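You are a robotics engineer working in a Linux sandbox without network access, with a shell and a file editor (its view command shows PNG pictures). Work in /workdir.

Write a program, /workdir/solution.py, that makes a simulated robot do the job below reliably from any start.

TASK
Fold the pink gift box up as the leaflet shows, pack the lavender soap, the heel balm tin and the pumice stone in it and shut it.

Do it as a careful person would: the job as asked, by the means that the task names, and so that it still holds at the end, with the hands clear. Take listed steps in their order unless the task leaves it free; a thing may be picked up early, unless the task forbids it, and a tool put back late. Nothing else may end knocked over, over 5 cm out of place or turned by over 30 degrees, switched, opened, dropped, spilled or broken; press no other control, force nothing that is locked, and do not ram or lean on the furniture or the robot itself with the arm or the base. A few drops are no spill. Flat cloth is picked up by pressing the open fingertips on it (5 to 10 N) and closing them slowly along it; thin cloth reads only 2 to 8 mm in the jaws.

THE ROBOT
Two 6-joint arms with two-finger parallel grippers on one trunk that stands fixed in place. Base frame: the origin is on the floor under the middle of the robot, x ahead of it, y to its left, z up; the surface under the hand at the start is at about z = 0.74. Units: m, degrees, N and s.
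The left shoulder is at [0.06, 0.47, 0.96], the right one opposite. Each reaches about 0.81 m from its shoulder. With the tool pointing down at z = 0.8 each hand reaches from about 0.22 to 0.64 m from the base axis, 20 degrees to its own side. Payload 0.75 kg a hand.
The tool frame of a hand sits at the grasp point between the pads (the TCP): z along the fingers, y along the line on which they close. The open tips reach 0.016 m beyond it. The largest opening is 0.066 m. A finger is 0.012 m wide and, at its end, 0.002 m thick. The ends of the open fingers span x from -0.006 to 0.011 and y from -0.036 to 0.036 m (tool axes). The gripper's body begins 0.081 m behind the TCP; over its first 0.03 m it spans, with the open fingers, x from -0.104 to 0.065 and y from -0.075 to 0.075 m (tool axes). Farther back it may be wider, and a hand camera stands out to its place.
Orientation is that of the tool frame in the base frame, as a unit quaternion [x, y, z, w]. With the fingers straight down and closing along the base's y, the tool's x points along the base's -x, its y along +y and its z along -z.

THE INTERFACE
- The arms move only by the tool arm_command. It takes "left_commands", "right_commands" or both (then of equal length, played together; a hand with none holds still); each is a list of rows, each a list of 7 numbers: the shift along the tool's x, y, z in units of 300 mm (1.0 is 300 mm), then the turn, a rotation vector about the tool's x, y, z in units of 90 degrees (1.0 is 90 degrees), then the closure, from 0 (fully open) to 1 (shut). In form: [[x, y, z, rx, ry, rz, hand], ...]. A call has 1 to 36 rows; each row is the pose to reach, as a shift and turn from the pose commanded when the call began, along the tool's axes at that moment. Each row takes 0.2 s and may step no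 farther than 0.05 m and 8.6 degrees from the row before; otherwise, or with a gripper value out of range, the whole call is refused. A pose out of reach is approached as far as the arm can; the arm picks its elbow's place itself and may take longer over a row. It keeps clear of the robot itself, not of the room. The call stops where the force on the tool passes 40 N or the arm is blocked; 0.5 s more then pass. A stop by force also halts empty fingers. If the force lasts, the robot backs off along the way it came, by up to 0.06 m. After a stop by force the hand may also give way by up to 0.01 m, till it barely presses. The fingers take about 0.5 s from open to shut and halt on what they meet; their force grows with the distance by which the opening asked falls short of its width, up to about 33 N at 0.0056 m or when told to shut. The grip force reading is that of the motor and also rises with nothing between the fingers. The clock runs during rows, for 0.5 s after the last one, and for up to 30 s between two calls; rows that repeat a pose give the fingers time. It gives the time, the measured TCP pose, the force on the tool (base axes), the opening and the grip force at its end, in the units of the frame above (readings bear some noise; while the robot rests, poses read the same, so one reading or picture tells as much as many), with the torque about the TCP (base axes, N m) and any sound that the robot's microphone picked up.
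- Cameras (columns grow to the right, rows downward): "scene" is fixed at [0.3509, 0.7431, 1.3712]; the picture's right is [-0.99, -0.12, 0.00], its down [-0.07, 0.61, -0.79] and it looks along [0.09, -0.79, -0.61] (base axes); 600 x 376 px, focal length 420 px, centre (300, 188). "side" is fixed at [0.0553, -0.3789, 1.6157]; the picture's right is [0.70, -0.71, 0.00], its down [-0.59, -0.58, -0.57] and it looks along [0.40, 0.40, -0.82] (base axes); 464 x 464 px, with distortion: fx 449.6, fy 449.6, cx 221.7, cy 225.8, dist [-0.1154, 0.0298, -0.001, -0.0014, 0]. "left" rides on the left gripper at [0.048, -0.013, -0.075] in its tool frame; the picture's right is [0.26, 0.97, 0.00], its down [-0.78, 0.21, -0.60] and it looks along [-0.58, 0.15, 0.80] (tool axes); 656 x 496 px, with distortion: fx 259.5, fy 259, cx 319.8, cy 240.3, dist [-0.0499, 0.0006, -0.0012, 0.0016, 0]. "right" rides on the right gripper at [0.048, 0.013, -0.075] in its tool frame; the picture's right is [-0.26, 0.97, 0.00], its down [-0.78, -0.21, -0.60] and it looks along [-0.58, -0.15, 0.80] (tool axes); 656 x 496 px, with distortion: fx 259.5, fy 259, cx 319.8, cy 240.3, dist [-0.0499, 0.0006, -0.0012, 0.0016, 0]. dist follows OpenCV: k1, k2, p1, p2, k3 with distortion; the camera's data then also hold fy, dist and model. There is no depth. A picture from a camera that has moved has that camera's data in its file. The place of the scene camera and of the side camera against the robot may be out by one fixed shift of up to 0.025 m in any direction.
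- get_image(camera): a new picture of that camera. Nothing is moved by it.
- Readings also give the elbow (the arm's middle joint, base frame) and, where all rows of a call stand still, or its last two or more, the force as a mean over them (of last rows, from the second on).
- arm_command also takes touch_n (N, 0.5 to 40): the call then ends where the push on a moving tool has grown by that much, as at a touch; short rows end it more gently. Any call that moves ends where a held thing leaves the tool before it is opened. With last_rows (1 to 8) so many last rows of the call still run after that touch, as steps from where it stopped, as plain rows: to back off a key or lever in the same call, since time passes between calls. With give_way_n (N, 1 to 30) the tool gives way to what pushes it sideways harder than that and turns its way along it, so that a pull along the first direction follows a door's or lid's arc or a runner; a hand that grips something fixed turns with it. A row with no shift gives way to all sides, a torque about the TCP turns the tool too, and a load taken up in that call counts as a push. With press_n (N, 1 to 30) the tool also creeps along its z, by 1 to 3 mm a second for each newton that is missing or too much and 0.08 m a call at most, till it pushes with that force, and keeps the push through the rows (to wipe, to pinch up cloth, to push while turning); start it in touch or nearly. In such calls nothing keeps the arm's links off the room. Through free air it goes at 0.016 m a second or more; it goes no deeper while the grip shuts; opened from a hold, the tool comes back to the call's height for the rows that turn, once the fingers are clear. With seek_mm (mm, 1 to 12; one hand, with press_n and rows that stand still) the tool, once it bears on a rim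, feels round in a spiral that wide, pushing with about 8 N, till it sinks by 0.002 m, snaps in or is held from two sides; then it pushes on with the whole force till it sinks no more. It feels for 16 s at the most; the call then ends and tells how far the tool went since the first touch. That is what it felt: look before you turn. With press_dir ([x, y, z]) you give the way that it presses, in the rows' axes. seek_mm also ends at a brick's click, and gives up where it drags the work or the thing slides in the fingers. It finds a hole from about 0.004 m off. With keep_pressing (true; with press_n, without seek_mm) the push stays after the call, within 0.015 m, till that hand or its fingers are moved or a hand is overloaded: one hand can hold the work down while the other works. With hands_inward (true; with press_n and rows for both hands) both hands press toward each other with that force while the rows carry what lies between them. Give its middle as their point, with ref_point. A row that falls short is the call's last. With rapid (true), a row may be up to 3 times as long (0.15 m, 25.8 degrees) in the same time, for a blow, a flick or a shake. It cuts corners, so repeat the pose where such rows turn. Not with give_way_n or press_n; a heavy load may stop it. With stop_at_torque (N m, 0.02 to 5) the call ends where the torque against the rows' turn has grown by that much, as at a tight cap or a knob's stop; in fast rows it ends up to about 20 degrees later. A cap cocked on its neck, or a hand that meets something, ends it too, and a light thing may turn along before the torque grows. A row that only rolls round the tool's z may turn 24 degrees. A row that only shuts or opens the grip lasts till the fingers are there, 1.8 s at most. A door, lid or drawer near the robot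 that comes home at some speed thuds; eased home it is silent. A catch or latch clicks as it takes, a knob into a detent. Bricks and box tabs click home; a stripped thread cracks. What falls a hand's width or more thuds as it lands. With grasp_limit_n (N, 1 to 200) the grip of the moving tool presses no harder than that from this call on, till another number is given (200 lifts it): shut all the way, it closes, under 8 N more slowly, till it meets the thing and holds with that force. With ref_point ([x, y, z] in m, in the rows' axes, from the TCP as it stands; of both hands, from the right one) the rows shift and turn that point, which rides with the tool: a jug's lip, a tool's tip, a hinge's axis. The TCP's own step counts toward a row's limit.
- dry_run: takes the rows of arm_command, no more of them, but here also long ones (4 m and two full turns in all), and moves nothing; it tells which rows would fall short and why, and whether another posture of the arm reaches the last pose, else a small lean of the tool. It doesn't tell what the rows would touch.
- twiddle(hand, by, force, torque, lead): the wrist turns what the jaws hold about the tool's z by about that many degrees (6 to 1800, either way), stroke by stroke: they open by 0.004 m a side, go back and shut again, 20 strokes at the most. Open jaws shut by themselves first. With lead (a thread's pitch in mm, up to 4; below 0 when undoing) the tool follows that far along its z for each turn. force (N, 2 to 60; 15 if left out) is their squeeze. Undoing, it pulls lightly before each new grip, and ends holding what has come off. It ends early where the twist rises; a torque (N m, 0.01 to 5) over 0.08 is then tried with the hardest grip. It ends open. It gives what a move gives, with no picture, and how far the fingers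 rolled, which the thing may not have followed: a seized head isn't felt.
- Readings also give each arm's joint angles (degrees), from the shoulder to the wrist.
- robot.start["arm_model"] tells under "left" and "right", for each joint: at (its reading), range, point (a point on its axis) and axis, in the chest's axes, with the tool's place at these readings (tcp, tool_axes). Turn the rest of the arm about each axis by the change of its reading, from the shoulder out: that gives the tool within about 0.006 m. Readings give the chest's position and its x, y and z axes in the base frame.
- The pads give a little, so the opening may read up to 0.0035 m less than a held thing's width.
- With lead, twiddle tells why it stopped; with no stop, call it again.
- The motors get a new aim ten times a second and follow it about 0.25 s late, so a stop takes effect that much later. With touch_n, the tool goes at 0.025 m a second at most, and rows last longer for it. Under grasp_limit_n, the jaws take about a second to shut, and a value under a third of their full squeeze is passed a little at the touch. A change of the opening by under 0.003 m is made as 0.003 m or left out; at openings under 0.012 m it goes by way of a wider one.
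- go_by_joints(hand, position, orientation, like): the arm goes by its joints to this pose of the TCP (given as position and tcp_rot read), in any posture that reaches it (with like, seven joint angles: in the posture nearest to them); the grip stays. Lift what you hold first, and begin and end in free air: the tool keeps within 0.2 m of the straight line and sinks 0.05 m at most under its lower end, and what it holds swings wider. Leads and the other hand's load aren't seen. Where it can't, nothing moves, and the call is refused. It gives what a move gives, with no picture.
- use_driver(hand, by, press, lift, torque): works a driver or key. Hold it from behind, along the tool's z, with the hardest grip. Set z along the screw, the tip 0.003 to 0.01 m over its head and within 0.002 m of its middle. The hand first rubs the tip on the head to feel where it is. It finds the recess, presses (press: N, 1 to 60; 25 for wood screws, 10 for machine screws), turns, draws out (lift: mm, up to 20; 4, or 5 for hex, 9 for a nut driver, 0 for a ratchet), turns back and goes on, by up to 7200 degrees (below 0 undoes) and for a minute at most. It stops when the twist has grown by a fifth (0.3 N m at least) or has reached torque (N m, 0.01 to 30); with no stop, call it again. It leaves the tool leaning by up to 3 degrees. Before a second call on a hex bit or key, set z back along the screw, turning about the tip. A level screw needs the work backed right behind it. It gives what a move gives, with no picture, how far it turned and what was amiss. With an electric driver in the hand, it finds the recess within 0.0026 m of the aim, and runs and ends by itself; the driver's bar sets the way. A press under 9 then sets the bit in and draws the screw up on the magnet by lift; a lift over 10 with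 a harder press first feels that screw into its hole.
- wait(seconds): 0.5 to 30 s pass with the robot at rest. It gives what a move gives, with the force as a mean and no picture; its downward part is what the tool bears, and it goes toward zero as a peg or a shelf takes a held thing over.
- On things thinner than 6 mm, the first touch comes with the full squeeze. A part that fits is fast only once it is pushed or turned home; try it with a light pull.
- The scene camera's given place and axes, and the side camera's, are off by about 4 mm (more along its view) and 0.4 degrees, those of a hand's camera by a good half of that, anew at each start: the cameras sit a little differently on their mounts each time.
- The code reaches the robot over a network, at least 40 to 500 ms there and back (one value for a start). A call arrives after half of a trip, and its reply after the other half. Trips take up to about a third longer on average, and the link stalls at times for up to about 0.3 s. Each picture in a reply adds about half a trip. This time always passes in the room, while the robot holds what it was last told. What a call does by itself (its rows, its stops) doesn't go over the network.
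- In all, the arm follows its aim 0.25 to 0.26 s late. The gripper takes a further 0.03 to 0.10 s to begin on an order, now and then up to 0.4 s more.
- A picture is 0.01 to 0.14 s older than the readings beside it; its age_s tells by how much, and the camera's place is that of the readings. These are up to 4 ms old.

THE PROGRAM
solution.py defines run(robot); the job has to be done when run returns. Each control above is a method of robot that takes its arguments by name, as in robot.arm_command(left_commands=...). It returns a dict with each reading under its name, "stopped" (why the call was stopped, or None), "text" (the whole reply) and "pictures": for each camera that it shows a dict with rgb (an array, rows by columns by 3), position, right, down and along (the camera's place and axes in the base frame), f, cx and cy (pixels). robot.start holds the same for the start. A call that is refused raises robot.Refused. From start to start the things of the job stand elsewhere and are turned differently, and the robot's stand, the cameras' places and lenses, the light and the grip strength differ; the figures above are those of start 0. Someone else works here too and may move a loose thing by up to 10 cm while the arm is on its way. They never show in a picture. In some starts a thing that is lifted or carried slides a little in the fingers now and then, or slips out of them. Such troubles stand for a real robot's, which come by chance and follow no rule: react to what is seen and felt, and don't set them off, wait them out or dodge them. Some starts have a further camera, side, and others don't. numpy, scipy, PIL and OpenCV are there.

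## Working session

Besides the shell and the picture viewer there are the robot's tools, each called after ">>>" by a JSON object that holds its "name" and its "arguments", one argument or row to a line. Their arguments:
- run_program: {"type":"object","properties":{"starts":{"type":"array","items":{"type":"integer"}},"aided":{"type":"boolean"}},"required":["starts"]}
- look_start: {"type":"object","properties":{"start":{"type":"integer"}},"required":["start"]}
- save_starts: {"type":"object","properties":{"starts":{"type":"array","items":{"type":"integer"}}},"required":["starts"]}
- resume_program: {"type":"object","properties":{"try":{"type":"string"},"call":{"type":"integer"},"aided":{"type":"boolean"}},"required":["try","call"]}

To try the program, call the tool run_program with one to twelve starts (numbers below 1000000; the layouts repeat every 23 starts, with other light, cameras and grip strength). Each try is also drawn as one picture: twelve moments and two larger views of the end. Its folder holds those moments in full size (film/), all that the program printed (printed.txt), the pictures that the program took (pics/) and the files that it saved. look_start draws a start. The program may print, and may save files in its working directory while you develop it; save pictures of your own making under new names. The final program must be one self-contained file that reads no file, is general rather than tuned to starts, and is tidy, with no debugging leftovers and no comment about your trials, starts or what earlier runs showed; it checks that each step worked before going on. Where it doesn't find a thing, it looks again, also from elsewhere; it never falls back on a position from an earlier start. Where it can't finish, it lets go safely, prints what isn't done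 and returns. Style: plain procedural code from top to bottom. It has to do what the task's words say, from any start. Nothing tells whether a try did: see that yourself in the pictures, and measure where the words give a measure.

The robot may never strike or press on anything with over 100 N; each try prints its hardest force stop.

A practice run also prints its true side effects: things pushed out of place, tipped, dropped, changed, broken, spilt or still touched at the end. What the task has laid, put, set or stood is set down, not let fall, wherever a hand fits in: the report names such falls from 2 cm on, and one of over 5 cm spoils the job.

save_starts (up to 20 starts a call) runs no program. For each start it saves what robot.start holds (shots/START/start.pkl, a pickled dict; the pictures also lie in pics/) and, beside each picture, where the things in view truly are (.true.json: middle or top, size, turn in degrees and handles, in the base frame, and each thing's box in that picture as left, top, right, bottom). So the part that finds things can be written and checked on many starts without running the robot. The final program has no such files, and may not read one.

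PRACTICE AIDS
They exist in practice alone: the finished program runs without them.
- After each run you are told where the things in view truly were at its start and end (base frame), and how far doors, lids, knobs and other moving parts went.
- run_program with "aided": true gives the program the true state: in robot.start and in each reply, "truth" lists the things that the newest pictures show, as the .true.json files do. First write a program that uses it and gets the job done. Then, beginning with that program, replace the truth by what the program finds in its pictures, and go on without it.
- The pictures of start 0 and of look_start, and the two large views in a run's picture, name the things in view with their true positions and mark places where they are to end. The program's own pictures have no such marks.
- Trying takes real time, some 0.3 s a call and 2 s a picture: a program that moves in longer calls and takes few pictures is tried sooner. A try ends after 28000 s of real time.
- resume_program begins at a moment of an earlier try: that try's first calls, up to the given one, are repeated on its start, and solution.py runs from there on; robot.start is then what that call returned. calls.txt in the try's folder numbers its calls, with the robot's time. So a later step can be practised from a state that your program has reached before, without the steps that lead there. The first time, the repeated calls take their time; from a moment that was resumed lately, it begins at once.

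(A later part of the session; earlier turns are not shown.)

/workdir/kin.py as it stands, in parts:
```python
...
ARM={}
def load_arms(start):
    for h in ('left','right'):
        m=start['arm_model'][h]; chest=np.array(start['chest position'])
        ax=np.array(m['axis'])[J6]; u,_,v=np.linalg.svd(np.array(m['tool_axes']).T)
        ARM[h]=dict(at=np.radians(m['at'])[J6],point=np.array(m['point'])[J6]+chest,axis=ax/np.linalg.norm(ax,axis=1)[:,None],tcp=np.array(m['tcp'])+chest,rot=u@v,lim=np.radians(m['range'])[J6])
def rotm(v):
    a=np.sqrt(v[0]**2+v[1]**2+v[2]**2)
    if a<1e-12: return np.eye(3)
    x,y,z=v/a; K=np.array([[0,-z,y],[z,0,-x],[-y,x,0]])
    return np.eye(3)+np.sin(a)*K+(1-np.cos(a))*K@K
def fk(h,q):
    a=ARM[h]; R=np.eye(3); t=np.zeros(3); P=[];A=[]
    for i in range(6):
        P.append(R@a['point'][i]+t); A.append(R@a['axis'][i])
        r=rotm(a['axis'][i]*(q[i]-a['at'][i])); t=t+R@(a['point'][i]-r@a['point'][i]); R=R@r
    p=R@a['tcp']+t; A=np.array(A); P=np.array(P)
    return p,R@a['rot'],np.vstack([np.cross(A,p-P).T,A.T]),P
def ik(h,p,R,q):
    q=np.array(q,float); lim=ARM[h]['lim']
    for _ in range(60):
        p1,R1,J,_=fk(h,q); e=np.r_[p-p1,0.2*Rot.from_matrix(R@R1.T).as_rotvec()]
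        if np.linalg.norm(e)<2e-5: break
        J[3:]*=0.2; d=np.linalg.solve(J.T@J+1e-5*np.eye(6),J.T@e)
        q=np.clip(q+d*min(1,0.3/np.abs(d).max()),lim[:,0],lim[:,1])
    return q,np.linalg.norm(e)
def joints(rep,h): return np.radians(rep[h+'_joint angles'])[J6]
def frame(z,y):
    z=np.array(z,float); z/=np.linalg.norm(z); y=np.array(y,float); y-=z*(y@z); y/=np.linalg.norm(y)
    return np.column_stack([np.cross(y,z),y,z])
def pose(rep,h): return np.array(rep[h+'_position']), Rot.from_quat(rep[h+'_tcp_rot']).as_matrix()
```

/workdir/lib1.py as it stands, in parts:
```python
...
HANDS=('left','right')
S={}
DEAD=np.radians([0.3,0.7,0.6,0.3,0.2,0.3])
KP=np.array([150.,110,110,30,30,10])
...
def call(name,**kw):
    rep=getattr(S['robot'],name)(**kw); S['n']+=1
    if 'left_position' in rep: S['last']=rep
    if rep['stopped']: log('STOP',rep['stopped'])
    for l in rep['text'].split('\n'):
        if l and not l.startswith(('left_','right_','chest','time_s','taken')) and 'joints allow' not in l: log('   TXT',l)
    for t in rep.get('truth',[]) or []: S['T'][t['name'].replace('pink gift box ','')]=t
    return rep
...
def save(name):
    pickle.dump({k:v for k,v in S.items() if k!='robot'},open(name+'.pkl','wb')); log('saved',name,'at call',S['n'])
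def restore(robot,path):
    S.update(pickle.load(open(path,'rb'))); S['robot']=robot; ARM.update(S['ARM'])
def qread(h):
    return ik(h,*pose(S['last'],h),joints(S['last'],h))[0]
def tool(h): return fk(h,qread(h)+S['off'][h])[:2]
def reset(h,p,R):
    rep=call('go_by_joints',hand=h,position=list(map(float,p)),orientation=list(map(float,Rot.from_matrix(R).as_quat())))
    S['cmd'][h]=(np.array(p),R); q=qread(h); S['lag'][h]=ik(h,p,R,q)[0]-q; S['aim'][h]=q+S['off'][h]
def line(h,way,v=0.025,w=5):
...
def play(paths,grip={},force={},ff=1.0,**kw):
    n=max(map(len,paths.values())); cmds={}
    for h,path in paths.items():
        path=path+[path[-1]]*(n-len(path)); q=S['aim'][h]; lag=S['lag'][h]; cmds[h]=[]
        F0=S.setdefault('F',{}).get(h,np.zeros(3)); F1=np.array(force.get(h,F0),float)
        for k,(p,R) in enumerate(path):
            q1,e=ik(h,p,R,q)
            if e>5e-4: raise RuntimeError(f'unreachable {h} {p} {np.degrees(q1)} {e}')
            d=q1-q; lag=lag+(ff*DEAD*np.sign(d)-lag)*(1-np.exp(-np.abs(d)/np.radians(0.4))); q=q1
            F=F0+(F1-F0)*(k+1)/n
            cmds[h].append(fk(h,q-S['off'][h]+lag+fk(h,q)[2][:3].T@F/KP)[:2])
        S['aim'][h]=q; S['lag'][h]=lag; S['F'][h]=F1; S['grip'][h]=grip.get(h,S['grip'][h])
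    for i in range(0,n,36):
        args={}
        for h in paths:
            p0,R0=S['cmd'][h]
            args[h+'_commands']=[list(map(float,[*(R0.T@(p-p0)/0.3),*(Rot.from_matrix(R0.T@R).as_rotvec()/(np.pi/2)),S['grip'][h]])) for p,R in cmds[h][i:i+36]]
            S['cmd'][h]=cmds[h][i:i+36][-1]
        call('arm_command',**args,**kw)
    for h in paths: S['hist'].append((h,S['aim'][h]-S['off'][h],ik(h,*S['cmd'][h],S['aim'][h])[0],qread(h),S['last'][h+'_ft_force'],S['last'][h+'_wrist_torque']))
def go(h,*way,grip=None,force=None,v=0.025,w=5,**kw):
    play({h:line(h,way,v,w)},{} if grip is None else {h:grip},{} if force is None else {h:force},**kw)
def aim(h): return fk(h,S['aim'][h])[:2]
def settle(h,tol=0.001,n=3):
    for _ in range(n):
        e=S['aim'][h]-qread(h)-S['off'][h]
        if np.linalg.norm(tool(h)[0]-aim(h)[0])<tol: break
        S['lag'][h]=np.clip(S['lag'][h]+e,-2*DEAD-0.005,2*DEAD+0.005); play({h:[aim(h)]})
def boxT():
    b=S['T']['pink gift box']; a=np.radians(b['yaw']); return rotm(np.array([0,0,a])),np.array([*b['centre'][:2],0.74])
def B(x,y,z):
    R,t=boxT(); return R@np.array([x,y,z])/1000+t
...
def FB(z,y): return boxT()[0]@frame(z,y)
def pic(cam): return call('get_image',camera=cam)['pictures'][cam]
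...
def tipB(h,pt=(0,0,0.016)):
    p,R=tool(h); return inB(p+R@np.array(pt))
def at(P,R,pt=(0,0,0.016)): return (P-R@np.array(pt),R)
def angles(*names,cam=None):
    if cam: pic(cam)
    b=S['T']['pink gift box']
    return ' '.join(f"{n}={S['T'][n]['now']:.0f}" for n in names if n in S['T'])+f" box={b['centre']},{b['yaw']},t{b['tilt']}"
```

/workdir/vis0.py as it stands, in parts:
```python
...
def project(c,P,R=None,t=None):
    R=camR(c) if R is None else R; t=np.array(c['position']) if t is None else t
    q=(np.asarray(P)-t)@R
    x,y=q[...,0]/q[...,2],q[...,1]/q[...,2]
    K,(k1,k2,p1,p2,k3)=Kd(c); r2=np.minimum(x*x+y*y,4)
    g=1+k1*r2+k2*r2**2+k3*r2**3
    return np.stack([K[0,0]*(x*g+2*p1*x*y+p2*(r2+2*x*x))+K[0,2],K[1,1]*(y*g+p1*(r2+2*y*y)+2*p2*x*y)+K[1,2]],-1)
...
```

View /workdir/v/a.png

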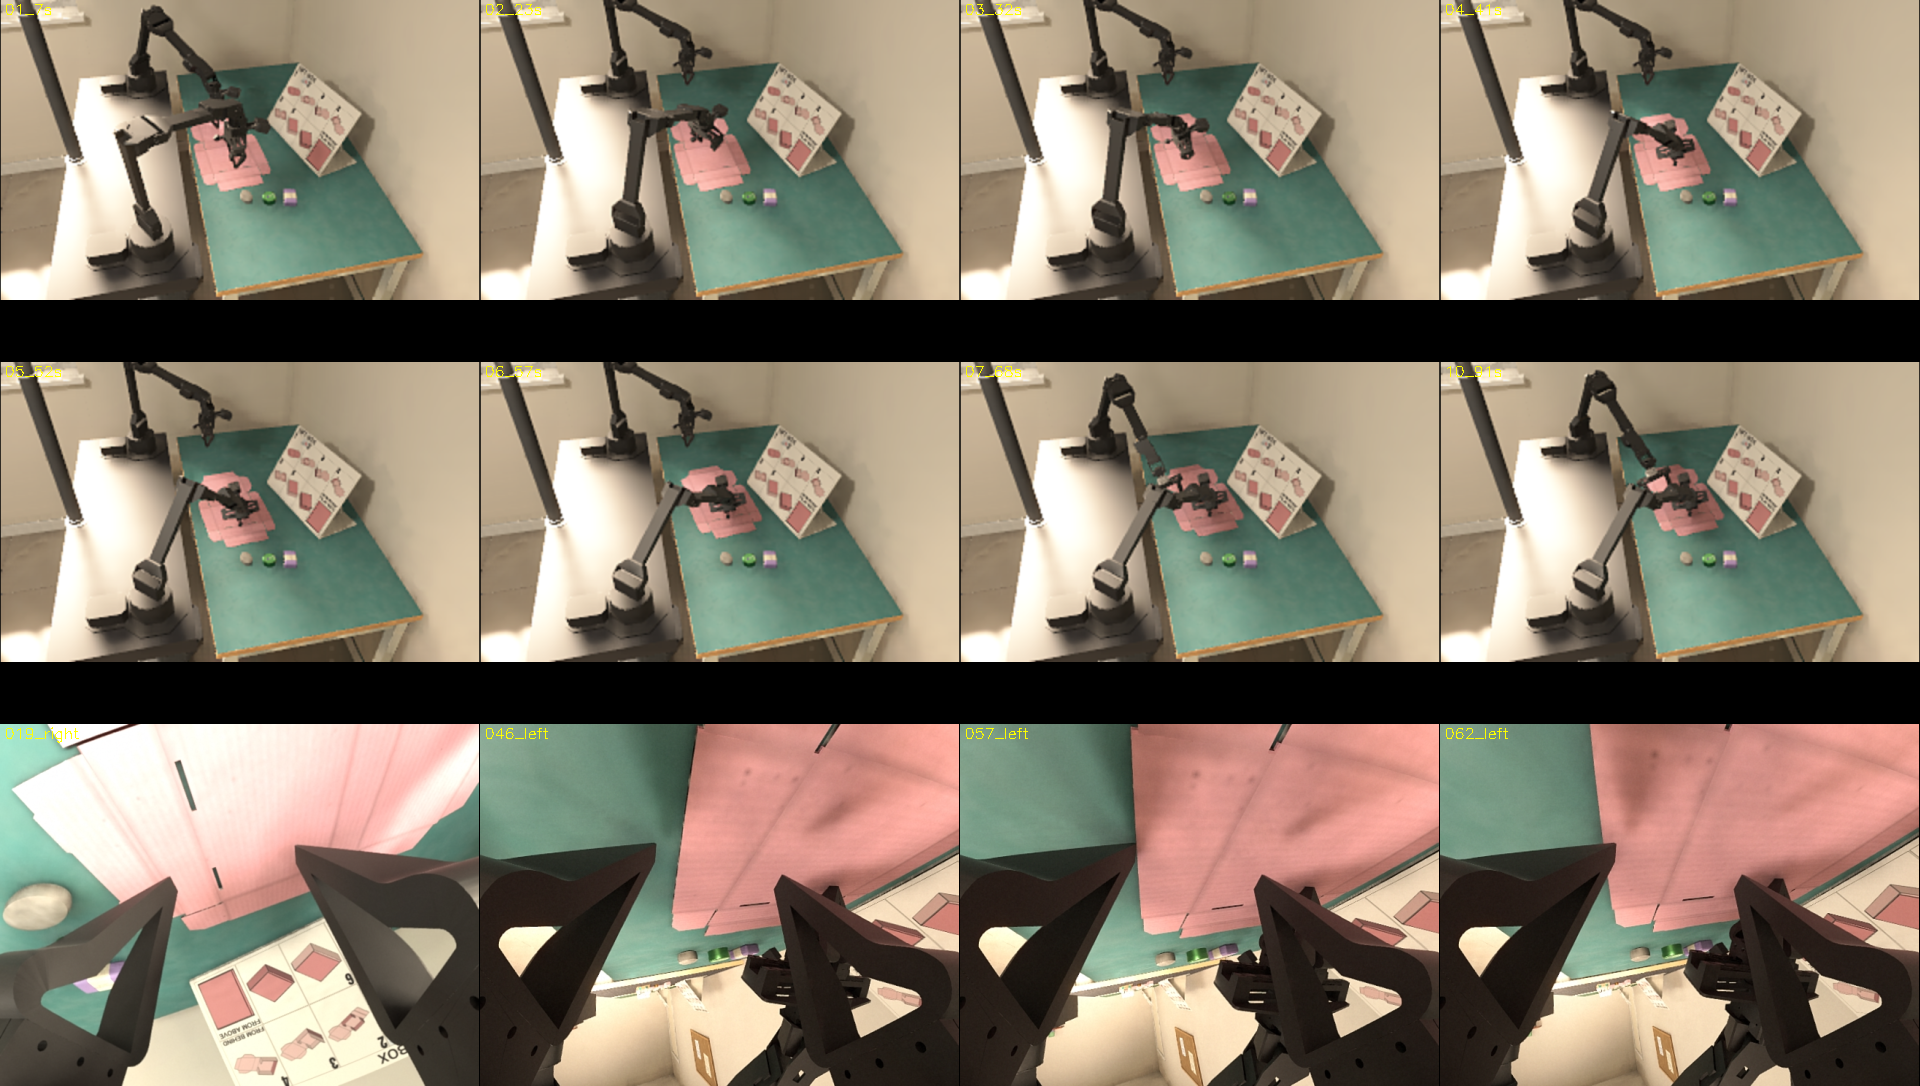

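```bash
cd /workdir; cat > ana4.py <<'E'
from kin import *
import pickle
np.set_printoptions(linewidth=200,suppress=True,precision=2)
st,log=pickle.load(open('runs/004_start0/log.pkl','rb')); load_arms(st)
for hh in ('left','right'):
  A=[];T={k:[] for k in ('tcp','wrist','w6')};W=[]
  for h,(p,R),rep,c in log:
    if h!=hh: continue
    q,_=ik(h,*pose(rep,h),joints(rep,h)); qc,e=ik(h,p,R,q); pf,Rf,J,P=fk(h,q)
    F=np.array(rep[h+'_ft_force']);M=np.array(rep[h+'_wrist_torque'])
    A.append(qc-q); T['tcp'].append(J.T@np.r_[F,M])
    for k,i in (('wrist',4),('w6',5)): T[k].append(np.cross(J[3:].T,P[i]-P)@F+J[3:].T@M)
  A=np.array(A)
  for k in T:
    t=np.array(T[k]); print(hh,k,[(round(np.polyfit(A[:,j],t[:,j],1)[0]),round(np.corrcoef(A[:,j],t[:,j])[0,1],2)) for j in range(6)])
S=pickle.load(open('runs/008_start14/end.pkl','rb')); ARM.update(S['ARM'])
for h,qa,qc,q,F,M in S['hist'][:27]:
    pf,Rf,J,P=fk(h,q); print(h[0],np.degrees(qc-q),J.T@np.r_[F,M],np.cross(J[3:].T,P[4]-P)@F+J[3:].T@M)
E
python3 ana4.py | sed 's/np.float64//g'
```

```text
left tcp [(-49, (-0.62)), (-23, (-0.34)), (-151, (-0.76)), (6, (0.17)), (38, (0.18)), (-5, (-0.61))]
left wrist [(-46, (-0.73)), (-93, (-0.92)), (-67, (-0.83)), (-1, (-0.16)), (-11, (-0.62)), (-5, (-0.61))]
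left w6 [(-48, (-0.7)), (-57, (-0.82)), (-111, (-0.79)), (2, (0.13)), (15, (0.14)), (-5, (-0.61))]
right tcp [(-56, (-0.42)), (-24, (-0.41)), (-151, (-0.85)), (2, (0.07)), (52, (0.29)), (-6, (-0.61))]
right wrist [(-18, (-0.27)), (-105, (-0.94)), (-57, (-0.87)), (-3, (-0.42)), (-7, (-0.63)), (-6, (-0.61))]
right w6 [(-38, (-0.42)), (-62, (-0.86)), (-106, (-0.87)), (-1, (-0.03)), (24, (0.26)), (-6, (-0.61))]
l [ 0.22 -0.27 -1.01 -0.25 -0.63 -0.18] [-0.1   0.78  2.78  0.01  1.66  0.07] [-0.1  -0.77  1.23  0.02  0.11  0.07]
l [-0.32 -0.33 -1.26  0.36  0.19 -0.49] [1.53 0.49 2.43 0.11 1.47 0.06] [ 0.99 -0.86  1.07  0.04 -0.05  0.06]
l [ 0.3  -1.95 -0.78  0.01 -0.19  0.18] [-0.5   2.23  1.43 -0.04  0.28 -0.05] [-0.42  1.89  1.09 -0.03 -0.08 -0.05]
l [-0.19 -1.22 -0.29 -0.28  0.29 -0.27] [ 0.02 -0.07 -1.69  0.08 -1.14  0.09] [-0.03  1.   -0.62  0.07 -0.07  0.09]
r [ 0.24 -0.6  -0.78 -0.06 -0.4  -0.25] [-0.6   0.11  2.24 -0.17  1.42  0.06] [-0.62 -1.25  0.88  0.04  0.08  0.06]
r [-0.39 -0.34 -1.16  0.37  0.09 -0.55] [ 0.59  0.08  2.12 -0.18  1.29  0.04] [ 0.07 -1.09  0.95  0.    0.03  0.04]
r [ 0.41 -1.81 -0.88 -0.4   0.01  0.89] [-0.14  2.04  1.2  -0.1   0.18 -0.08] [-0.11  1.78  0.94 -0.07 -0.08 -0.08]
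r [-0.4  -1.18 -0.07 -0.24  0.23 -0.24] [ 0.36 -0.06 -2.24  0.28 -1.51  0.04] [ 0.39  1.38 -0.8   0.03 -0.08  0.04]
r [ 0.23 -0.25 -1.23  0.42  0.12 -0.53] [ 0.06 -0.65  1.35 -0.08  0.64  0.03] [-0.17 -1.39  0.61  0.02 -0.07  0.03]
r [ 0.16 -1.32 -1.1  -0.06  0.13 -0.23] [ 0.28  0.44  1.1  -0.02  0.48  0.05] [ 0.11 -0.05  0.61  0.04  0.01  0.05]
r [ 0.07 -1.83 -0.83  0.7  -0.09 -0.51] [ 0.18  2.09  0.68 -0.05  0.    0.  ] [ 0.2   1.95  0.54  0.01 -0.05  0.  ]
r [-0.03 -1.91 -0.6   0.27  0.09 -0.17] [-0.38  0.97 -1.1   0.08 -0.64  0.02] [-0.1   1.63 -0.44  0.02  0.08  0.02]
r [-0.02  0.33 -0.66 -0.19 -0.3   0.12] [ 0.05 -4.39  0.04  0.01  0.68  0.01] [-0.26 -4.68 -0.25 -0.02  0.13  0.01]
r [-0.17  1.03 -0.56 -0.54 -0.37  0.51] [ 0.66 -7.3  -0.89  0.15  0.88  0.01] [ 0.15 -7.34 -0.94 -0.01  0.14  0.01]
r [-0.02  1.28 -0.28  0.81 -0.24 -0.79] [ 0.02 -7.58 -0.6   0.02  0.7  -0.05] [-0.44 -7.87 -0.89 -0.07 -0.05 -0.05]
r [-0.21  1.62 -0.49 -0.04  0.2   0.11] [ 0.18 -9.15 -1.27  0.12  0.68 -0.02] [-0.35 -9.26 -1.38 -0.05 -0.06 -0.02]
r [-0.07  1.89 -0.5  -0.24  0.33  0.27] [ 0.14 -9.59 -1.31  0.14  0.73 -0.01] [-0.42 -9.76 -1.48 -0.04 -0.05 -0.01]
r [-0.1   2.19 -0.36 -0.1   0.14  0.09] [ -0.09 -11.88  -2.66   0.19   0.43  -0.06] [ -0.61 -11.66  -2.44  -0.1   -0.06  -0.06]
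r [-0.06  2.66 -0.37 -0.55 -0.03  0.42] [  0.48 -11.92  -2.15   0.23   0.86  -0.03] [ -0.25 -12.03  -2.26  -0.07  -0.02  -0.03]
r [-0.    3.04 -0.39 -0.67  0.38  0.42] [  0.02 -13.42  -3.37   0.34   0.43   0.  ] [ -0.6  -13.15  -3.1   -0.04  -0.02   0.  ]
r [-0.08  3.4  -0.34 -0.44  0.44  0.09] [ -0.21 -13.54  -3.68   0.35   0.34   0.01] [ -0.78 -13.25  -3.39  -0.04   0.04   0.01]
r [-0.11  3.6  -0.05 -0.5   0.44  0.01] [  1.45 -15.73  -4.51   0.59   0.63  -0.04] [  0.47 -15.52  -4.3   -0.08  -0.    -0.04]
r [-0.06  2.91 -0.58 -0.6   0.73  0.15] [  0.65 -13.79  -4.11   0.53   0.57   0.01] [ -0.13 -13.84  -4.15  -0.04  -0.     0.01]
l [ 0.14 -0.47 -0.9   1.27 -0.41 -1.95] [-0.38 -0.    1.59  0.13  0.83  0.11] [-0.26 -0.72  0.87  0.1   0.1   0.11]
l [ 0.01  0.13 -0.3  -0.89 -0.63  0.5 ] [ 0.17 -2.3  -0.2  -0.03  0.08 -0.05] [ 0.19 -2.21 -0.11 -0.02  0.12 -0.05]
l [-0.16 -0.46 -0.78 -3.04 -0.49  3.04] [-0.14 -0.11  1.42  0.08  0.56  0.04] [-0.07 -0.72  0.81  0.04  0.04  0.04]
l [-0.33 -1.02 -1.06  0.32 -0.07  0.11] [-0.16  0.35  0.62 -0.03  0.31 -0.04] [-0.11  0.14  0.41 -0.04  0.11 -0.04]
```

```bash
cd /workdir; python3 - <<'E'
import re
s=open('lib1.py').read()
s=s.replace("DEAD=np.radians([0.3,0.7,0.6,0.3,0.2,0.3])","DEAD=np.radians([0.3,0.8,0.55,0.3,0.2,0.3]); SAG=np.radians([0,-1.1,-0.5,0,-0.1,0])")
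s=s.replace("q-S['off'][h]+lag+fk","q-S['off'][h]+SAG+lag+fk")
s=s.replace("S['lag'][h]=ik(h,p,R,q)[0]-q;","S['lag'][h]=ik(h,p,R,q)[0]-q-SAG;")
s=s.replace("""        call('arm_command',**args,**kw)
""","""        rep=call('arm_command',**args,**kw)
        if rep['stopped']:
            for h in paths: S['cmd'][h]=pose(rep,h); S['aim'][h]=qread(h)+S['off'][h]; S['lag'][h]=-SAG; S['F'][h]=np.zeros(3)
            break
""")
s=s.replace("'time_s','taken'","'time_s','taken','stops so far','stopped in'")
s=s.replace("""def boxT():
    b=S['T']['pink gift box']; a=np.radians(b['yaw']); return rotm(np.array([0,0,a])),np.array([*b['centre'][:2],0.74])""","""def rebox():
    b=S['T']['pink gift box']; a=np.radians(b['yaw']); S['box']=rotm(np.array([0,0,a])),np.array([*b['centre'][:2],0.74])
def boxT():
    if 'box' not in S: rebox()
    return S['box']""")
open('lib1.py','w').write(s)
E
cat > solution.py <<'E'
import sys; sys.path.insert(0,'/workdir')
from lib1 import *
def run(robot):
    restore(robot,'/workdir/runs/008_start14/cal.pkl')
    for h in HANDS: S['lag'][h]*=0
    h='left'
    np.set_printoptions(precision=2)
    def rep(t):
        _,qa,qc,q,F,M=S['hist'][-1]; pf,Rf,J,P=fk(h,q)
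        log(t,'d',np.round((tool(h)[0]-aim(h)[0])*1000,1),np.array(F),np.array(M),'lag',np.degrees(qc-q-SAG),'tau',(np.cross(J[3:].T,P[4]-P)@F+J[3:].T@M))
    for z,P in (((0,0,-1),np.array([0.55,0.47,0.74])),((0.6,0,-1),np.array([0.55,0.47,0.74]))):
        R=frame(z,(0,1,0)); 
        go(h,at(P+[0,0,0.05],R),grip=1); rep('air'); go(h,at(P+[0,0,0.015],R)); rep('air'); settle(h)
        for d in ((0,0,0),(0,0,-5),(0,0,-10),(0,0,-20),(0,0,-30),(0,0,-20),(5,0,-20),(10,0,-20),(0,0,-20),(-10,0,-20),(0,0,-20),(0,10,-20),(0,20,-20),(0,0,-20),(0,0,0)):
            go(h,at(P+np.array(d)/1000,R),v=0.005); rep(d)
        go(h,at(P+[0,0,0.05],R))
E
```

```text
(no output)
```

>>> {"name": "resume_program", "arguments": {
  "try": "008_start14",
  "call": 16,
  "aided": true
}}

```text
start 14: the program ran to its end; ended at 106 s after 42 calls; force stops 9, the hardest at 47 N; side effects: none; picture: runs/009_start14/film.png
truly, at the start (base frame, m): pink gift box middle [0.39, -0.014, 0.741], turned 3.0 degrees; lavender soap middle [0.563, -0.291, 0.752], turned -104.0 degrees; pink gift box inside top [0.39, -0.013, 0.743], turned 3.0 degrees; heel balm tin middle [0.486, -0.278, 0.752], turned -87.0 degrees; pumice stone middle [0.404, -0.253, 0.751], turned -79.0 degrees; pink gift box left side middle [0.275, -0.021, 0.741], turned to 0.0 degrees (shut 90.0, open 0.0); pink gift box back wall middle [0.385, 0.086, 0.741], turned to -0.0 degrees (shut 90.0, open 0.0); pink gift box left back ear middle [0.269, 0.079, 0.741], turned to 0.0 degrees (shut 90.0, open 0.0); pink gift box front wall middle [0.396, -0.115, 0.741], turned to -0.0 degrees (shut 90.0, open 0.0); pink gift box left front ear middle [0.281, -0.123, 0.741], turned to -0.0 degrees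 (shut 90.0, open 0.0); pink gift box wall top middle [0.398, -0.142, 0.741], turned to -0.0 degrees (shut 90.0, open 0.0); pink gift box right side middle [0.506, -0.008, 0.741], turned to 0.0 degrees (shut 90.0, open 0.0); pink gift box right back ear middle [0.5, 0.092, 0.741], turned to 0.0 degrees (shut 90.0, open 0.0); pink gift box lid middle [0.379, 0.182, 0.741], turned to 0.0 degrees (shut 90.0, open 0.0); pink gift box inner wall middle [0.399, -0.169, 0.741], turned to 0.0 degrees (shut 90.0, open 0.0); pink gift box left lid wing middle [0.274, 0.179, 0.741], turned to 0.0 degrees (shut 90.0, open 0.0)
truly, at the end (base frame, m): pink gift box middle [0.39, -0.014, 0.741], turned 3.0 degrees; lavender soap middle [0.563, -0.291, 0.752], turned -104.0 degrees; pink gift box inside top [0.39, -0.013, 0.743], turned 3.0 degrees; heel balm tin middle [0.486, -0.278, 0.752], turned -87.0 degrees; pumice stone middle [0.404, -0.253, 0.751], turned -79.0 degrees; pink gift box inner wall middle [0.399, -0.169, 0.741], turned to 0.0 degrees (shut 90.0, open 0.0); pink gift box wall top middle [0.398, -0.142, 0.741], turned to -0.0 degrees (shut 90.0, open 0.0); pink gift box lid flap middle [0.374, 0.273, 0.741], turned to 0.0 degrees (shut 90.0, open 0.0); pink gift box left front ear middle [0.281, -0.123, 0.741], turned to -0.0 degrees (shut 90.0, open 0.0); pink gift box front wall middle [0.396, -0.115, 0.741], turned to -0.0 degrees (shut 90.0, open 0.0); pink gift box right lid wing middle [0.484, 0.191, 0.741], turned to 0.0 degrees (shut 90.0, open 0.0); pink gift box right front ear middle [0.512, -0.11, 0.741], turned to -0.0 degrees (shut 90.0, open 0.0); pink gift box lid middle [0.379, 0.182, 0.741], turned to 0.0 degrees (shut 90.0, open 0.0);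 pink gift box left side middle [0.275, -0.021, 0.741], turned to 0.0 degrees (shut 90.0, open 0.0); pink gift box right back ear middle [0.5, 0.092, 0.741], turned to 0.0 degrees (shut 90.0, open 0.0); pink gift box right side middle [0.506, -0.008, 0.741], turned to 0.0 degrees (shut 90.0, open 0.0)
truly, parts that move: pink gift box left side turns from 90 (shut) to 0 (open) degrees: 0 at the start, 0 to 0 on the way, 0 at the end; pink gift box back wall turns from 90 (shut) to 0 (open) degrees: -0 at the start, -0 to -0 on the way, -0 at the end; pink gift box left back ear turns from 90 (shut) to 0 (open) degrees: 0 at the start, 0 to 0 on the way, 0 at the end; pink gift box front wall turns from 90 (shut) to 0 (open) degrees: -0 at the start, -0 to -0 on the way, -0 at the end; pink gift box left front ear turns from 90 (shut) to 0 (open) degrees: -0 at the start, -0 to -0 on the way, -0 at the end; pink gift box wall top turns from 90 (shut) to 0 (open) degrees: -0 at the start, -0 to -0 on the way, -0 at the end; pink gift box right side turns from 90 (shut) to 0 (open) degrees: 0 at the start, 0 to 0 on the way, 0 at the end; pink gift box right back ear turns from 90 (shut) to 0 (open) degrees: 0 at the start, 0 to 0 on the way, 0 at the end
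```

```bash
cd /workdir; d=$(ls -d runs/* | tail -1); cat $d/log.txt | sed 's/  */ /g'
```

```text
air d [-2.5 2. -1.4] [-8.1 0. 1.6] [-0.01 -0.04 0.08] lag [-0.12 1.05 -1.33 0.14 0.66 -0.56] tau [-0.04 -1.16 0.81 0.05 -0.04 0.08]
air d [-0. 2. -1.2] [ 0.5 -0.8 1.6] [0.02 0.07 0.04] lag [-0.08 0.83 -0.01 0.03 0.41 -0.21] tau [ 0.35 -0.71 -0.41 0.01 0.07 0.04]
(0, 0, 0) d [ 0. -0.7 2.9] [-12.8 0.1 8.6] [-0.07 -0.05 -0.07] lag [ 0.24 1.1 -0.37 0.06 -0.63 -0.02] tau [ 0.12 -4.23 0.17 0.01 -0.06 -0.07]
(0, 0, -5) d [ 0.2 -0.6 7.8] [-16.2 1.2 16.3] [-0.06 0.03 -0.12] lag [ 0.2 1.59 -0.2 0.2 -1.41 -0.13] tau [-0.34 -7.93 -1. -0.02 0.02 -0.12]
(0, 0, -10) d [ 0.4 -0.5 12.6] [-22.1 0.5 25.1] [-0.07 -0.04 -0.07] lag [ 0.21 2.14 -0.19 0.2 -1.98 -0.12] tau [ -0. -12.3 -2.14 0.01 -0.05 -0.07]
STOP stopped in row 3 (left hand): the force on the tool passed its limit at 40 N (the readings are from after the stop); the commanded pose is now the measured one
(0, 0, -20) d [0. 0. 0.] [-0.4 0.3 4.9] [-0.04 0.09 -0.04] lag [ 0. 1.1 0.5 -0. 0.1 0. ] tau [-0.1 -2.32 -1.02 0.01 0.09 -0.05]
STOP stopped in row 7 (left hand): the force on the tool passed its limit at 42 N (the readings are from after the stop); the commanded pose is now the measured one
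(0, 0, -30) d [0. 0. 0.] [0.1 0.4 3.8] [-0.07 0.11 -0.01] lag [ 0. 1.1 0.5 -0. 0.1 0. ] tau [-0.19 -1.76 -0.82 0.05 0.11 -0.02]
(0, 0, -20) d [ 2.7 -0.4 22.4] [-15.4 0.3 27.4] [-0.03 0.79 0.02] lag [-0.12 3.36 0.61 0.05 -2.36 0.16] tau [ -0.05 -12.63 -3.06 0.05 0.79 -0.02]
STOP stopped in row 2 (left hand): the force on the tool passed its limit at 41 N (the readings are from after the stop); the commanded pose is now the measured one
(5, 0, -20) d [0. 0. 0.] [2.2 0.3 4.9] [-0.05 0.12 -0.01] lag [-0. 1.1 0.5 -0. 0.1 0. ] tau [-0.15 -2.31 -1.46 0.04 0.12 -0.02]
STOP stopped in row 5 (left hand): the force on the tool passed its limit at 40 N (the readings are from after the stop); the commanded pose is now the measured one
(10, 0, -20) d [0. 0. 0.] [0.1 0.3 4.7] [-0.08 0.21 -0.03] lag [-0. 1.1 0.5 0. 0.1 -0. ] tau [-0.12 -2.15 -0.96 0.05 0.2 -0.04]
(0, 0, -20) d [11.5 -0.4 23. ] [-3.4 0.2 21.7] [0.03 0.47 0.04] lag [-0.11 3.17 1.16 0.07 -0.59 0.08] tau [ -0.11 -10.23 -4.17 0.01 0.47 0.02]
(-10, 0, -20) d [19.9 -0.6 23.5] [11.4 -1.3 3.6] [0.02 0.03 0. ] lag [-0.16 1.25 2.04 0.15 0.48 -0.1 ] tau [ 0.55 -1.77 -2.91 -0.02 0.03 -0. ]
(0, 0, -20) d [11. -0.3 22.9] [-15.4 0.6 19.5] [-0.05 0.17 0.07] lag [-0.06 3. 0.29 -0.08 -0.65 0.12] tau [-0.27 -9.41 -1.83 0.08 0.17 0.06]
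(0, 10, -20) d [ 10.9 -10.4 22.9] [-13.9 -5. 19.5] [-0.01 0.33 0.14] lag [-1.31 3.04 0.22 -0.53 -0.6 -0.07] tau [ 2.41 -9.25 -1.94 0.09 0.33 0.13]
(0, 20, -20) d [ 11. -20.5 22.9] [-16.6 -6.8 21.3] [-0.05 0.22 0.15] lag [-2.36 3.02 0.25 -0.98 -0.71 -0.16] tau [ 3.29 -10.25 -2.02 0.13 0.22 0.14]
(0, 0, -20) d [11.1 -0.3 22.9] [-8.3 0.8 18. ] [-0.05 0.32 -0.11] lag [ 0.32 2.76 0.64 -0.08 -0.73 0.6 ] tau [-0.23 -8.55 -2.57 -0.02 0.31 -0.12]
(0, 0, 0) d [ 8.6 -0.6 10.2] [ 8.7 1.2 -3.1] [-0.04 -0.06 -0.07] lag [0.25 0.05 0.73 0.03 0.57 0.39] tau [-0.58 1.5 -0.82 -0.01 -0.06 -0.07]
air d [ 6.2 -1.6 11.8] [ 6.3 -0.1 -3.4] [ 0. 0.14 -0.01] lag [ 0.17 0.31 0.93 -0.78 0.01 0.83] tau [ 0.01 1.58 -0.59 -0.01 0.14 -0.01]
air d [ 5. -0.1 7.9] [-1.1 -1. 3.4] [-0.03 0.09 0.04] lag [ 0.26 1.55 0.36 1. 0.39 -1.18] tau [ 0.35 -1.19 -0.24 0.05 0.09 0.05]
(0, 0, 0) d [ 4.4 -0. 8.1] [-5.5 1.5 2.6] [ 0.03 0.1 -0.01] lag [ 0.09 1.66 -0.09 1.66 0.29 -1.5 ] tau [-0.53 -0.72 1.05 -0.02 0.1 -0.02]
(0, 0, -5) d [ 5.1 0.6 12.5] [-15.3 1.3 14.3] [ 0.03 0.25 -0.08] lag [ 0.18 2.3 -0.24 0.25 -0.22 0.09] tau [-0.34 -4.71 1.7 -0.08 0.25 -0.08]
(0, 0, -10) d [ 5.4 0.9 17.3] [-25.9 1.4 26.5] [ 0.05 0.47 -0.07] lag [ 0.19 3.04 -0.39 3.06 -0.88 -2.67] tau [-0.34 -8.8 2.54 -0.08 0.47 -0.09]
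STOP stopped in row 2 (left hand): the force on the tool passed its limit at 47 N (the readings are from after the stop); the commanded pose is now the measured one
(0, 0, -20) d [0. 0. 0.] [-0.1 -1.1 2.3] [-0.03 -0.04 0.04] lag [-0. 1.1 0.5 0.04 0.1 -0.04] tau [ 0.38 -0.92 -0.4 0.05 -0.04 0.05]
STOP stopped in row 6 (left hand): the force on the tool passed its limit at 47 N (the readings are from after the stop); the commanded pose is now the measured one
(0, 0, -30) d [0. 0. 0.] [-1.7 -0.8 4.4] [-0.06 -0.01 0.05] lag [-0. 1.1 0.5 0.11 0.1 -0.11] tau [ 0.26 -1.64 -0.32 0.07 -0.01 0.07]
(0, 0, -20) d [11.2 1.5 27.4] [-22.2 2.2 29.5] [-0.03 0.13 -0.02] lag [ 0.31 4.09 -0. 8.27 0.01 -7.9 ] tau [ -0.74 -10.35 0.85 0. 0.12 0. ]
STOP stopped in row 1 (left hand): the force on the tool passed its limit at 46 N (the readings are from after the stop); the commanded pose is now the measured one
(5, 0, -20) d [0. 0. 0.] [ 2.6 -0.5 -0.6] [ 0.03 0.1 -0.01] lag [-0.01 1.1 0.5 0.85 0.1 -0.86] tau [ 0.19 0.24 -0.45 -0.02 0.1 -0.02]
STOP stopped in row 6 (left hand): the force on the tool passed its limit at 44 N (the readings are from after the stop); the commanded pose is now the measured one
(10, 0, -20) d [0. 0. 0.] [1.5 0. 1.1] [ 0.02 0.08 -0.03] lag [-0. 1.1 0.5 0.18 0.1 -0.19] tau [ 0.02 -0.4 -0.48 -0.04 0.08 -0.04]
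(0, 0, -20) d [16.8 1.1 27.8] [-7.8 -0.5 22.3] [ 0.01 0.04 -0.04] lag [ 0.28 3.55 1.16 15.77 0.56 -15.62] tau [ 0.26 -8.26 -1.71 -0.04 0.03 -0.04]
(-10, 0, -20) d [23. 0.8 28. ] [10. -0.9 4.3] [ 0.07 -0.09 -0.04] lag [ 0.26 1.57 2.07 6.41 1.01 -6.35] tau [ 0.34 -2.11 -3.31 -0.07 -0.08 -0.07]
(0, 0, -20) d [13.7 2.1 27.6] [-22.8 0.1 29.7] [ 0.01 0.19 -0.03] lag [ 0.15 3.72 -0.39 -12.2 0.62 12.04] tau [ 0.09 -10.37 1. -0.03 0.19 -0.03]
STOP stopped in row 3 (left hand): the force on the tool passed its limit at 40 N (the readings are from after the stop); the commanded pose is now the measured one
(0, 10, -20) d [0. 0. 0.] [-1.3 -0.9 3.4] [ 0.02 0.16 -0.02] lag [-0. 1.1 0.5 0.02 0.1 -0.02] tau [ 0.37 -1.1 -0.08 -0.03 0.16 -0.03]
(0, 20, -20) d [ 14.9 -17.7 27.4] [-17.4 -6.6 30.5] [-0.05 0.41 0.02] lag [ -2.87 3.75 0.51 -55.04 -0.06 54.4 ] tau [ 2.55 -10.63 -0.25 0.05 0.38 0.05]
(0, 0, -20) d [14.8 2.9 27.5] [-14.3 1.4 26.5] [ 0.04 0.01 -0.21] lag [ 0.76 3.54 0.74 13.88 1. -13.55] tau [-0.3 -9.63 -0.77 -0.2 -0.01 -0.2 ]
(0, 0, 0) d [ 6.3 -0.6 9.7] [ 4.6 0.3 -5.5] [-0.03 -0.09 0.02] lag [ 0.13 0.12 0.97 6.86 0.16 -7.47] tau [-0.16 1.88 -0.3 0.03 -0.09 0.03]
```

```bash
cd /workdir; sed -i 's/^KP=.*/KP=np.array([80.,190,160,25,70,10])/' lib1.py; cat > solution.py <<'E'
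import sys; sys.path.insert(0,'/workdir')
from lib1 import *
def run(robot):
    restore(robot,'/workdir/runs/008_start14/cal.pkl')
    for h in HANDS: S['lag'][h]*=0
    Rb=boxT()[0]
    h='right'; R=FB((0.1,0.45,-1),(-1,0,0))
    go(h,at(B(30,-30,40),R),grip=1); go(h,at(B(30,-30,14),R)); settle(h); log(np.degrees(qread(h)),tipB(h))
    go(h,at(B(30,-30,6),R),v=0.004); log(tipB(h),S['last'][h+'_ft_force'])
    go(h,aim(h),force=(0,0,-10)); log(tipB(h),S['last'][h+'_ft_force'],angles())
    rebox()
    h='left'; R=FB((0.25,-0.05,-1),(1,0,0.25)); pad=(0,-0.033,0.016)
    go(h,at(B(-150,20,60),R,pad)); go(h,at(B(-150,20,10),R,pad)); settle(h); log('pre',tipB(h,pad),np.degrees(qread(h)))
    pic('left'); save('pre')
    for x,z,F in ((-150,1,(0,0,0)),(-150,1,(0,0,-2)),(-140,1,(0,0,-2)),(-140,1,(3,0,-2)),(-140,1,(6,0,-1)),(-140,3,(6,0,0)),(-139,6,(6,0,1)),(-138,10,(5,0,1)),(-136,15,(4,0,1)),(-132,22,(2,0,1)),(-115,28,(0,0,0))):
        go(h,at(B(x,20,z),R,pad),v=0.004,force=Rb@F); log(x,z,F,tipB(h,pad),S['last'][h+'_ft_force'],angles('left side',cam='left' if z>5 else None))
    save('end')
E
```

```text
(no output)
```

>>> {"name": "resume_program", "arguments": {
  "try": "008_start14",
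  "call": 16,
  "aided": true
}}

```text
start 14: the program ran to its end; ended at 76 s after 29 calls; force stops 0; side effects: gift box is still touched; picture: runs/010_start14/film.png
truly, at the start (base frame, m): pink gift box middle [0.39, -0.014, 0.741], turned 3.0 degrees; lavender soap middle [0.563, -0.291, 0.752], turned -104.0 degrees; pink gift box inside top [0.39, -0.013, 0.743], turned 3.0 degrees; heel balm tin middle [0.486, -0.278, 0.752], turned -87.0 degrees; pumice stone middle [0.404, -0.253, 0.751], turned -79.0 degrees; pink gift box left side middle [0.275, -0.021, 0.741], turned to 0.0 degrees (shut 90.0, open 0.0); pink gift box back wall middle [0.385, 0.086, 0.741], turned to -0.0 degrees (shut 90.0, open 0.0); pink gift box left back ear middle [0.269, 0.079, 0.741], turned to 0.0 degrees (shut 90.0, open 0.0); pink gift box front wall middle [0.396, -0.115, 0.741], turned to -0.0 degrees (shut 90.0, open 0.0); pink gift box left front ear middle [0.281, -0.123, 0.741], turned to -0.0 degrees (shut 90.0, open 0.0); pink gift box wall top middle [0.398, -0.142, 0.741], turned to -0.0 degrees (shut 90.0, open 0.0); pink gift box right side middle [0.506, -0.008, 0.741], turned to 0.0 degrees (shut 90.0, open 0.0); pink gift box right back ear middle [0.5, 0.092, 0.741], turned to 0.0 degrees (shut 90.0, open 0.0); pink gift box lid middle [0.379, 0.182, 0.741], turned to 0.0 degrees (shut 90.0, open 0.0); pink gift box inner wall middle [0.399, -0.169, 0.741], turned to 0.0 degrees (shut 90.0, open 0.0); pink gift box left lid wing middle [0.274, 0.179, 0.741], turned to 0.0 degrees (shut 90.0, open 0.0)
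truly, at the end (base frame, m): pink gift box middle [0.391, -0.014, 0.741], turned 3.0 degrees; lavender soap middle [0.563, -0.291, 0.752], turned -104.0 degrees; pink gift box inside top [0.39, -0.012, 0.743], turned 3.0 degrees; heel balm tin middle [0.486, -0.278, 0.752], turned -87.0 degrees; pumice stone middle [0.404, -0.253, 0.751], turned -79.0 degrees; pink gift box front wall middle [0.396, -0.115, 0.741], turned to 0.0 degrees (shut 90.0, open 0.0); pink gift box left side middle [0.275, -0.021, 0.741], turned to 0.0 degrees (shut 90.0, open 0.0); pink gift box right side middle [0.506, -0.007, 0.741], turned to 0.0 degrees (shut 90.0, open 0.0); pink gift box wall top middle [0.398, -0.142, 0.742], turned to -0.0 degrees (shut 90.0, open 0.0); pink gift box right front ear middle [0.512, -0.11, 0.742], turned to 0.0 degrees (shut 90.0, open 0.0); pink gift box left back ear middle [0.27, 0.079, 0.741], turned to 0.0 degrees (shut 90.0, open 0.0); pink gift box inner wall middle [0.399, -0.169, 0.742], turned to -0.0 degrees (shut 90.0, open 0.0); pink gift box back wall middle [0.385, 0.086, 0.741], turned to 0.0 degrees (shut 90.0, open 0.0); pink gift box left front ear middle [0.281, -0.123, 0.742], turned to -0.0 degrees (shut 90.0, open 0.0); pink gift box right back ear middle [0.5, 0.093, 0.741], turned to 0.0 degrees (shut 90.0, open 0.0); pink gift box left lid wing middle [0.274, 0.179, 0.742], turned to -0.0 degrees (shut 90.0, open 0.0)
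truly, parts that move: pink gift box left side turns from 90 (shut) to 0 (open) degrees: 0 at the start, 0 to 0 on the way, 0 at the end; pink gift box back wall turns from 90 (shut) to 0 (open) degrees: -0 at the start, -0 to -0 on the way, 0 at the end; pink gift box left back ear turns from 90 (shut) to 0 (open) degrees: 0 at the start, 0 to 0 on the way, 0 at the end; pink gift box front wall turns from 90 (shut) to 0 (open) degrees: -0 at the start, -0 to -0 on the way, 0 at the end; pink gift box left front ear turns from 90 (shut) to 0 (open) degrees: -0 at the start, -0 to -0 on the way, -0 at the end; pink gift box wall top turns from 90 (shut) to 0 (open) degrees: -0 at the start, -0 to -0 on the way, -0 at the end; pink gift box right side turns from 90 (shut) to 0 (open) degrees: 0 at the start, 0 to 0 on the way, 0 at the end; pink gift box right back ear turns from 90 (shut) to 0 (open) degrees: 0 at the start, 0 to 0 on the way, 0 at the end
```

```bash
cd /workdir; d=$(ls -d runs/* | tail -1); cat $d/log.txt | sed 's/  */ /g'
```

```text
[ 43.7 43.3 84.8 27.5 34.3 -67.4] [ 31.9 -27.9 15.4]
[ 31.4 -27.8 7.7] [-2.6, -2.3, 2.3]
[ 31.5 -28.7 5.6] [1.8, 0.5, 17.0] box=[0.39, -0.014, 0.741],3.0,t0
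 TXT left hand out of reach, approached as far as the arm can: row 3 (row 3: the arm would meet the robot's body; short by 0.014 m and 0.0 degrees)
 TXT left hand out of reach, approached as far as the arm can: row 1 (row 1: the arm would meet the robot's body; short by 0.009 m and 1.0 degrees)
pre [-149.3 20.1 20.6] [ 71.9 41.4 83.2 -20.1 50.8 -7.3]
saved pre at call 29
-150 1 (0, 0, 0) [-148.7 18.8 20.4] [1.5, -1.9, 1.3] left side=0 box=[0.39, -0.014, 0.741],3.0,t0
-150 1 (0, 0, -2) [-148.7 19.1 19.9] [0.7, 0.1, 2.7] left side=0 box=[0.39, -0.014, 0.741],3.0,t0
-140 1 (0, 0, -2) [-139.2 19.3 20.3] [-2.9, 8.0, 1.5] left side=0 box=[0.391, -0.014, 0.741],3.0,t0
-140 1 (3, 0, -2) [-127.6 22.4 21.1] [-2.8, 6.3, 0.2] left side=0 box=[0.391, -0.014, 0.741],3.0,t0
-140 1 (6, 0, -1) [-116.2 25.3 22. ] [-1.3, 1.2, 0.2] left side=0 box=[0.391, -0.014, 0.741],3.0,t0
-140 3 (6, 0, 0) [-116.2 25.5 22.4] [-0.9, -1.0, -4.5] left side=0 box=[0.391, -0.014, 0.741],3.0,t0
-139 6 (6, 0, 1) [-113.3 23.1 31. ] [-1.4, 0.2, -4.3] left side=0 box=[0.391, -0.014, 0.741],3.0,t0
-138 10 (5, 0, 1) [-113.1 22.2 36.4] [-0.7, 0.9, -4.4] left side=0 box=[0.391, -0.014, 0.741],3.0,t0
-136 15 (4, 0, 1) [-114.2 20. 42.3] [0.2, -1.9, -3.9] left side=0 box=[0.391, -0.014, 0.741],3.0,t0
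-132 22 (2, 0, 1) [-116.6 19.4 48.8] [0.5, -0.2, -4.8] left side=0 box=[0.391, -0.014, 0.741],3.0,t0
-115 28 (0, 0, 0) [-113.8 14.2 57.7] [-4.3, 7.0, -0.5] left side=0 box=[0.391, -0.014, 0.741],3.0,t0
saved end at call 45
```

```bash
cd /workdir; python3 - <<'E'
from vis0 import *
s=0.45
out=[]
for z in (0.74,0.84,0.87,0.90):
    xs=np.arange(-300*s,800*s)/s/1000; ys=np.arange(800*s,-800*s,-1)/s/1000
    X,Y=np.meshgrid(xs,ys); P=np.stack([X,Y,X*0+z],-1); acc=0;w=0
    for i in range(40):
        if i%23 in (3,21): continue
        st=pickle.load(open(f'shots/{i}/start.pkl','rb'))
        for cam in ('scene','side'):
            c=st['pictures'][cam]; uv=project(c,P).astype(np.float32); H,W=c['rgb'].shape[:2]
            m=(uv[...,0]>0)&(uv[...,0]<W-1)&(uv[...,1]>0)&(uv[...,1]<H-1)&(((P-c['position'])@c['along'])>0.1)
            im=cv2.remap(c['rgb'],uv[...,0],uv[...,1],cv2.INTER_LINEAR).astype(float)
            acc=acc+im*m[...,None]; w=w+m[...,None]
    im=np.uint8(np.clip(acc/np.maximum(w,1)*1.5,0,255))[:,:,::-1].copy()
    for k in range(-300,800,100): im[::4,int((k+300)*s)]=(0,0,255) if k==0 else (255,255,0)
    for k in range(-700,800,100): im[int((800-k)*s),::4]=(0,0,255) if k==0 else (255,255,0)
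    out.append(im)
cv2.imwrite('v/a.png',np.hstack(out))
E
```

```text
(no output)
```

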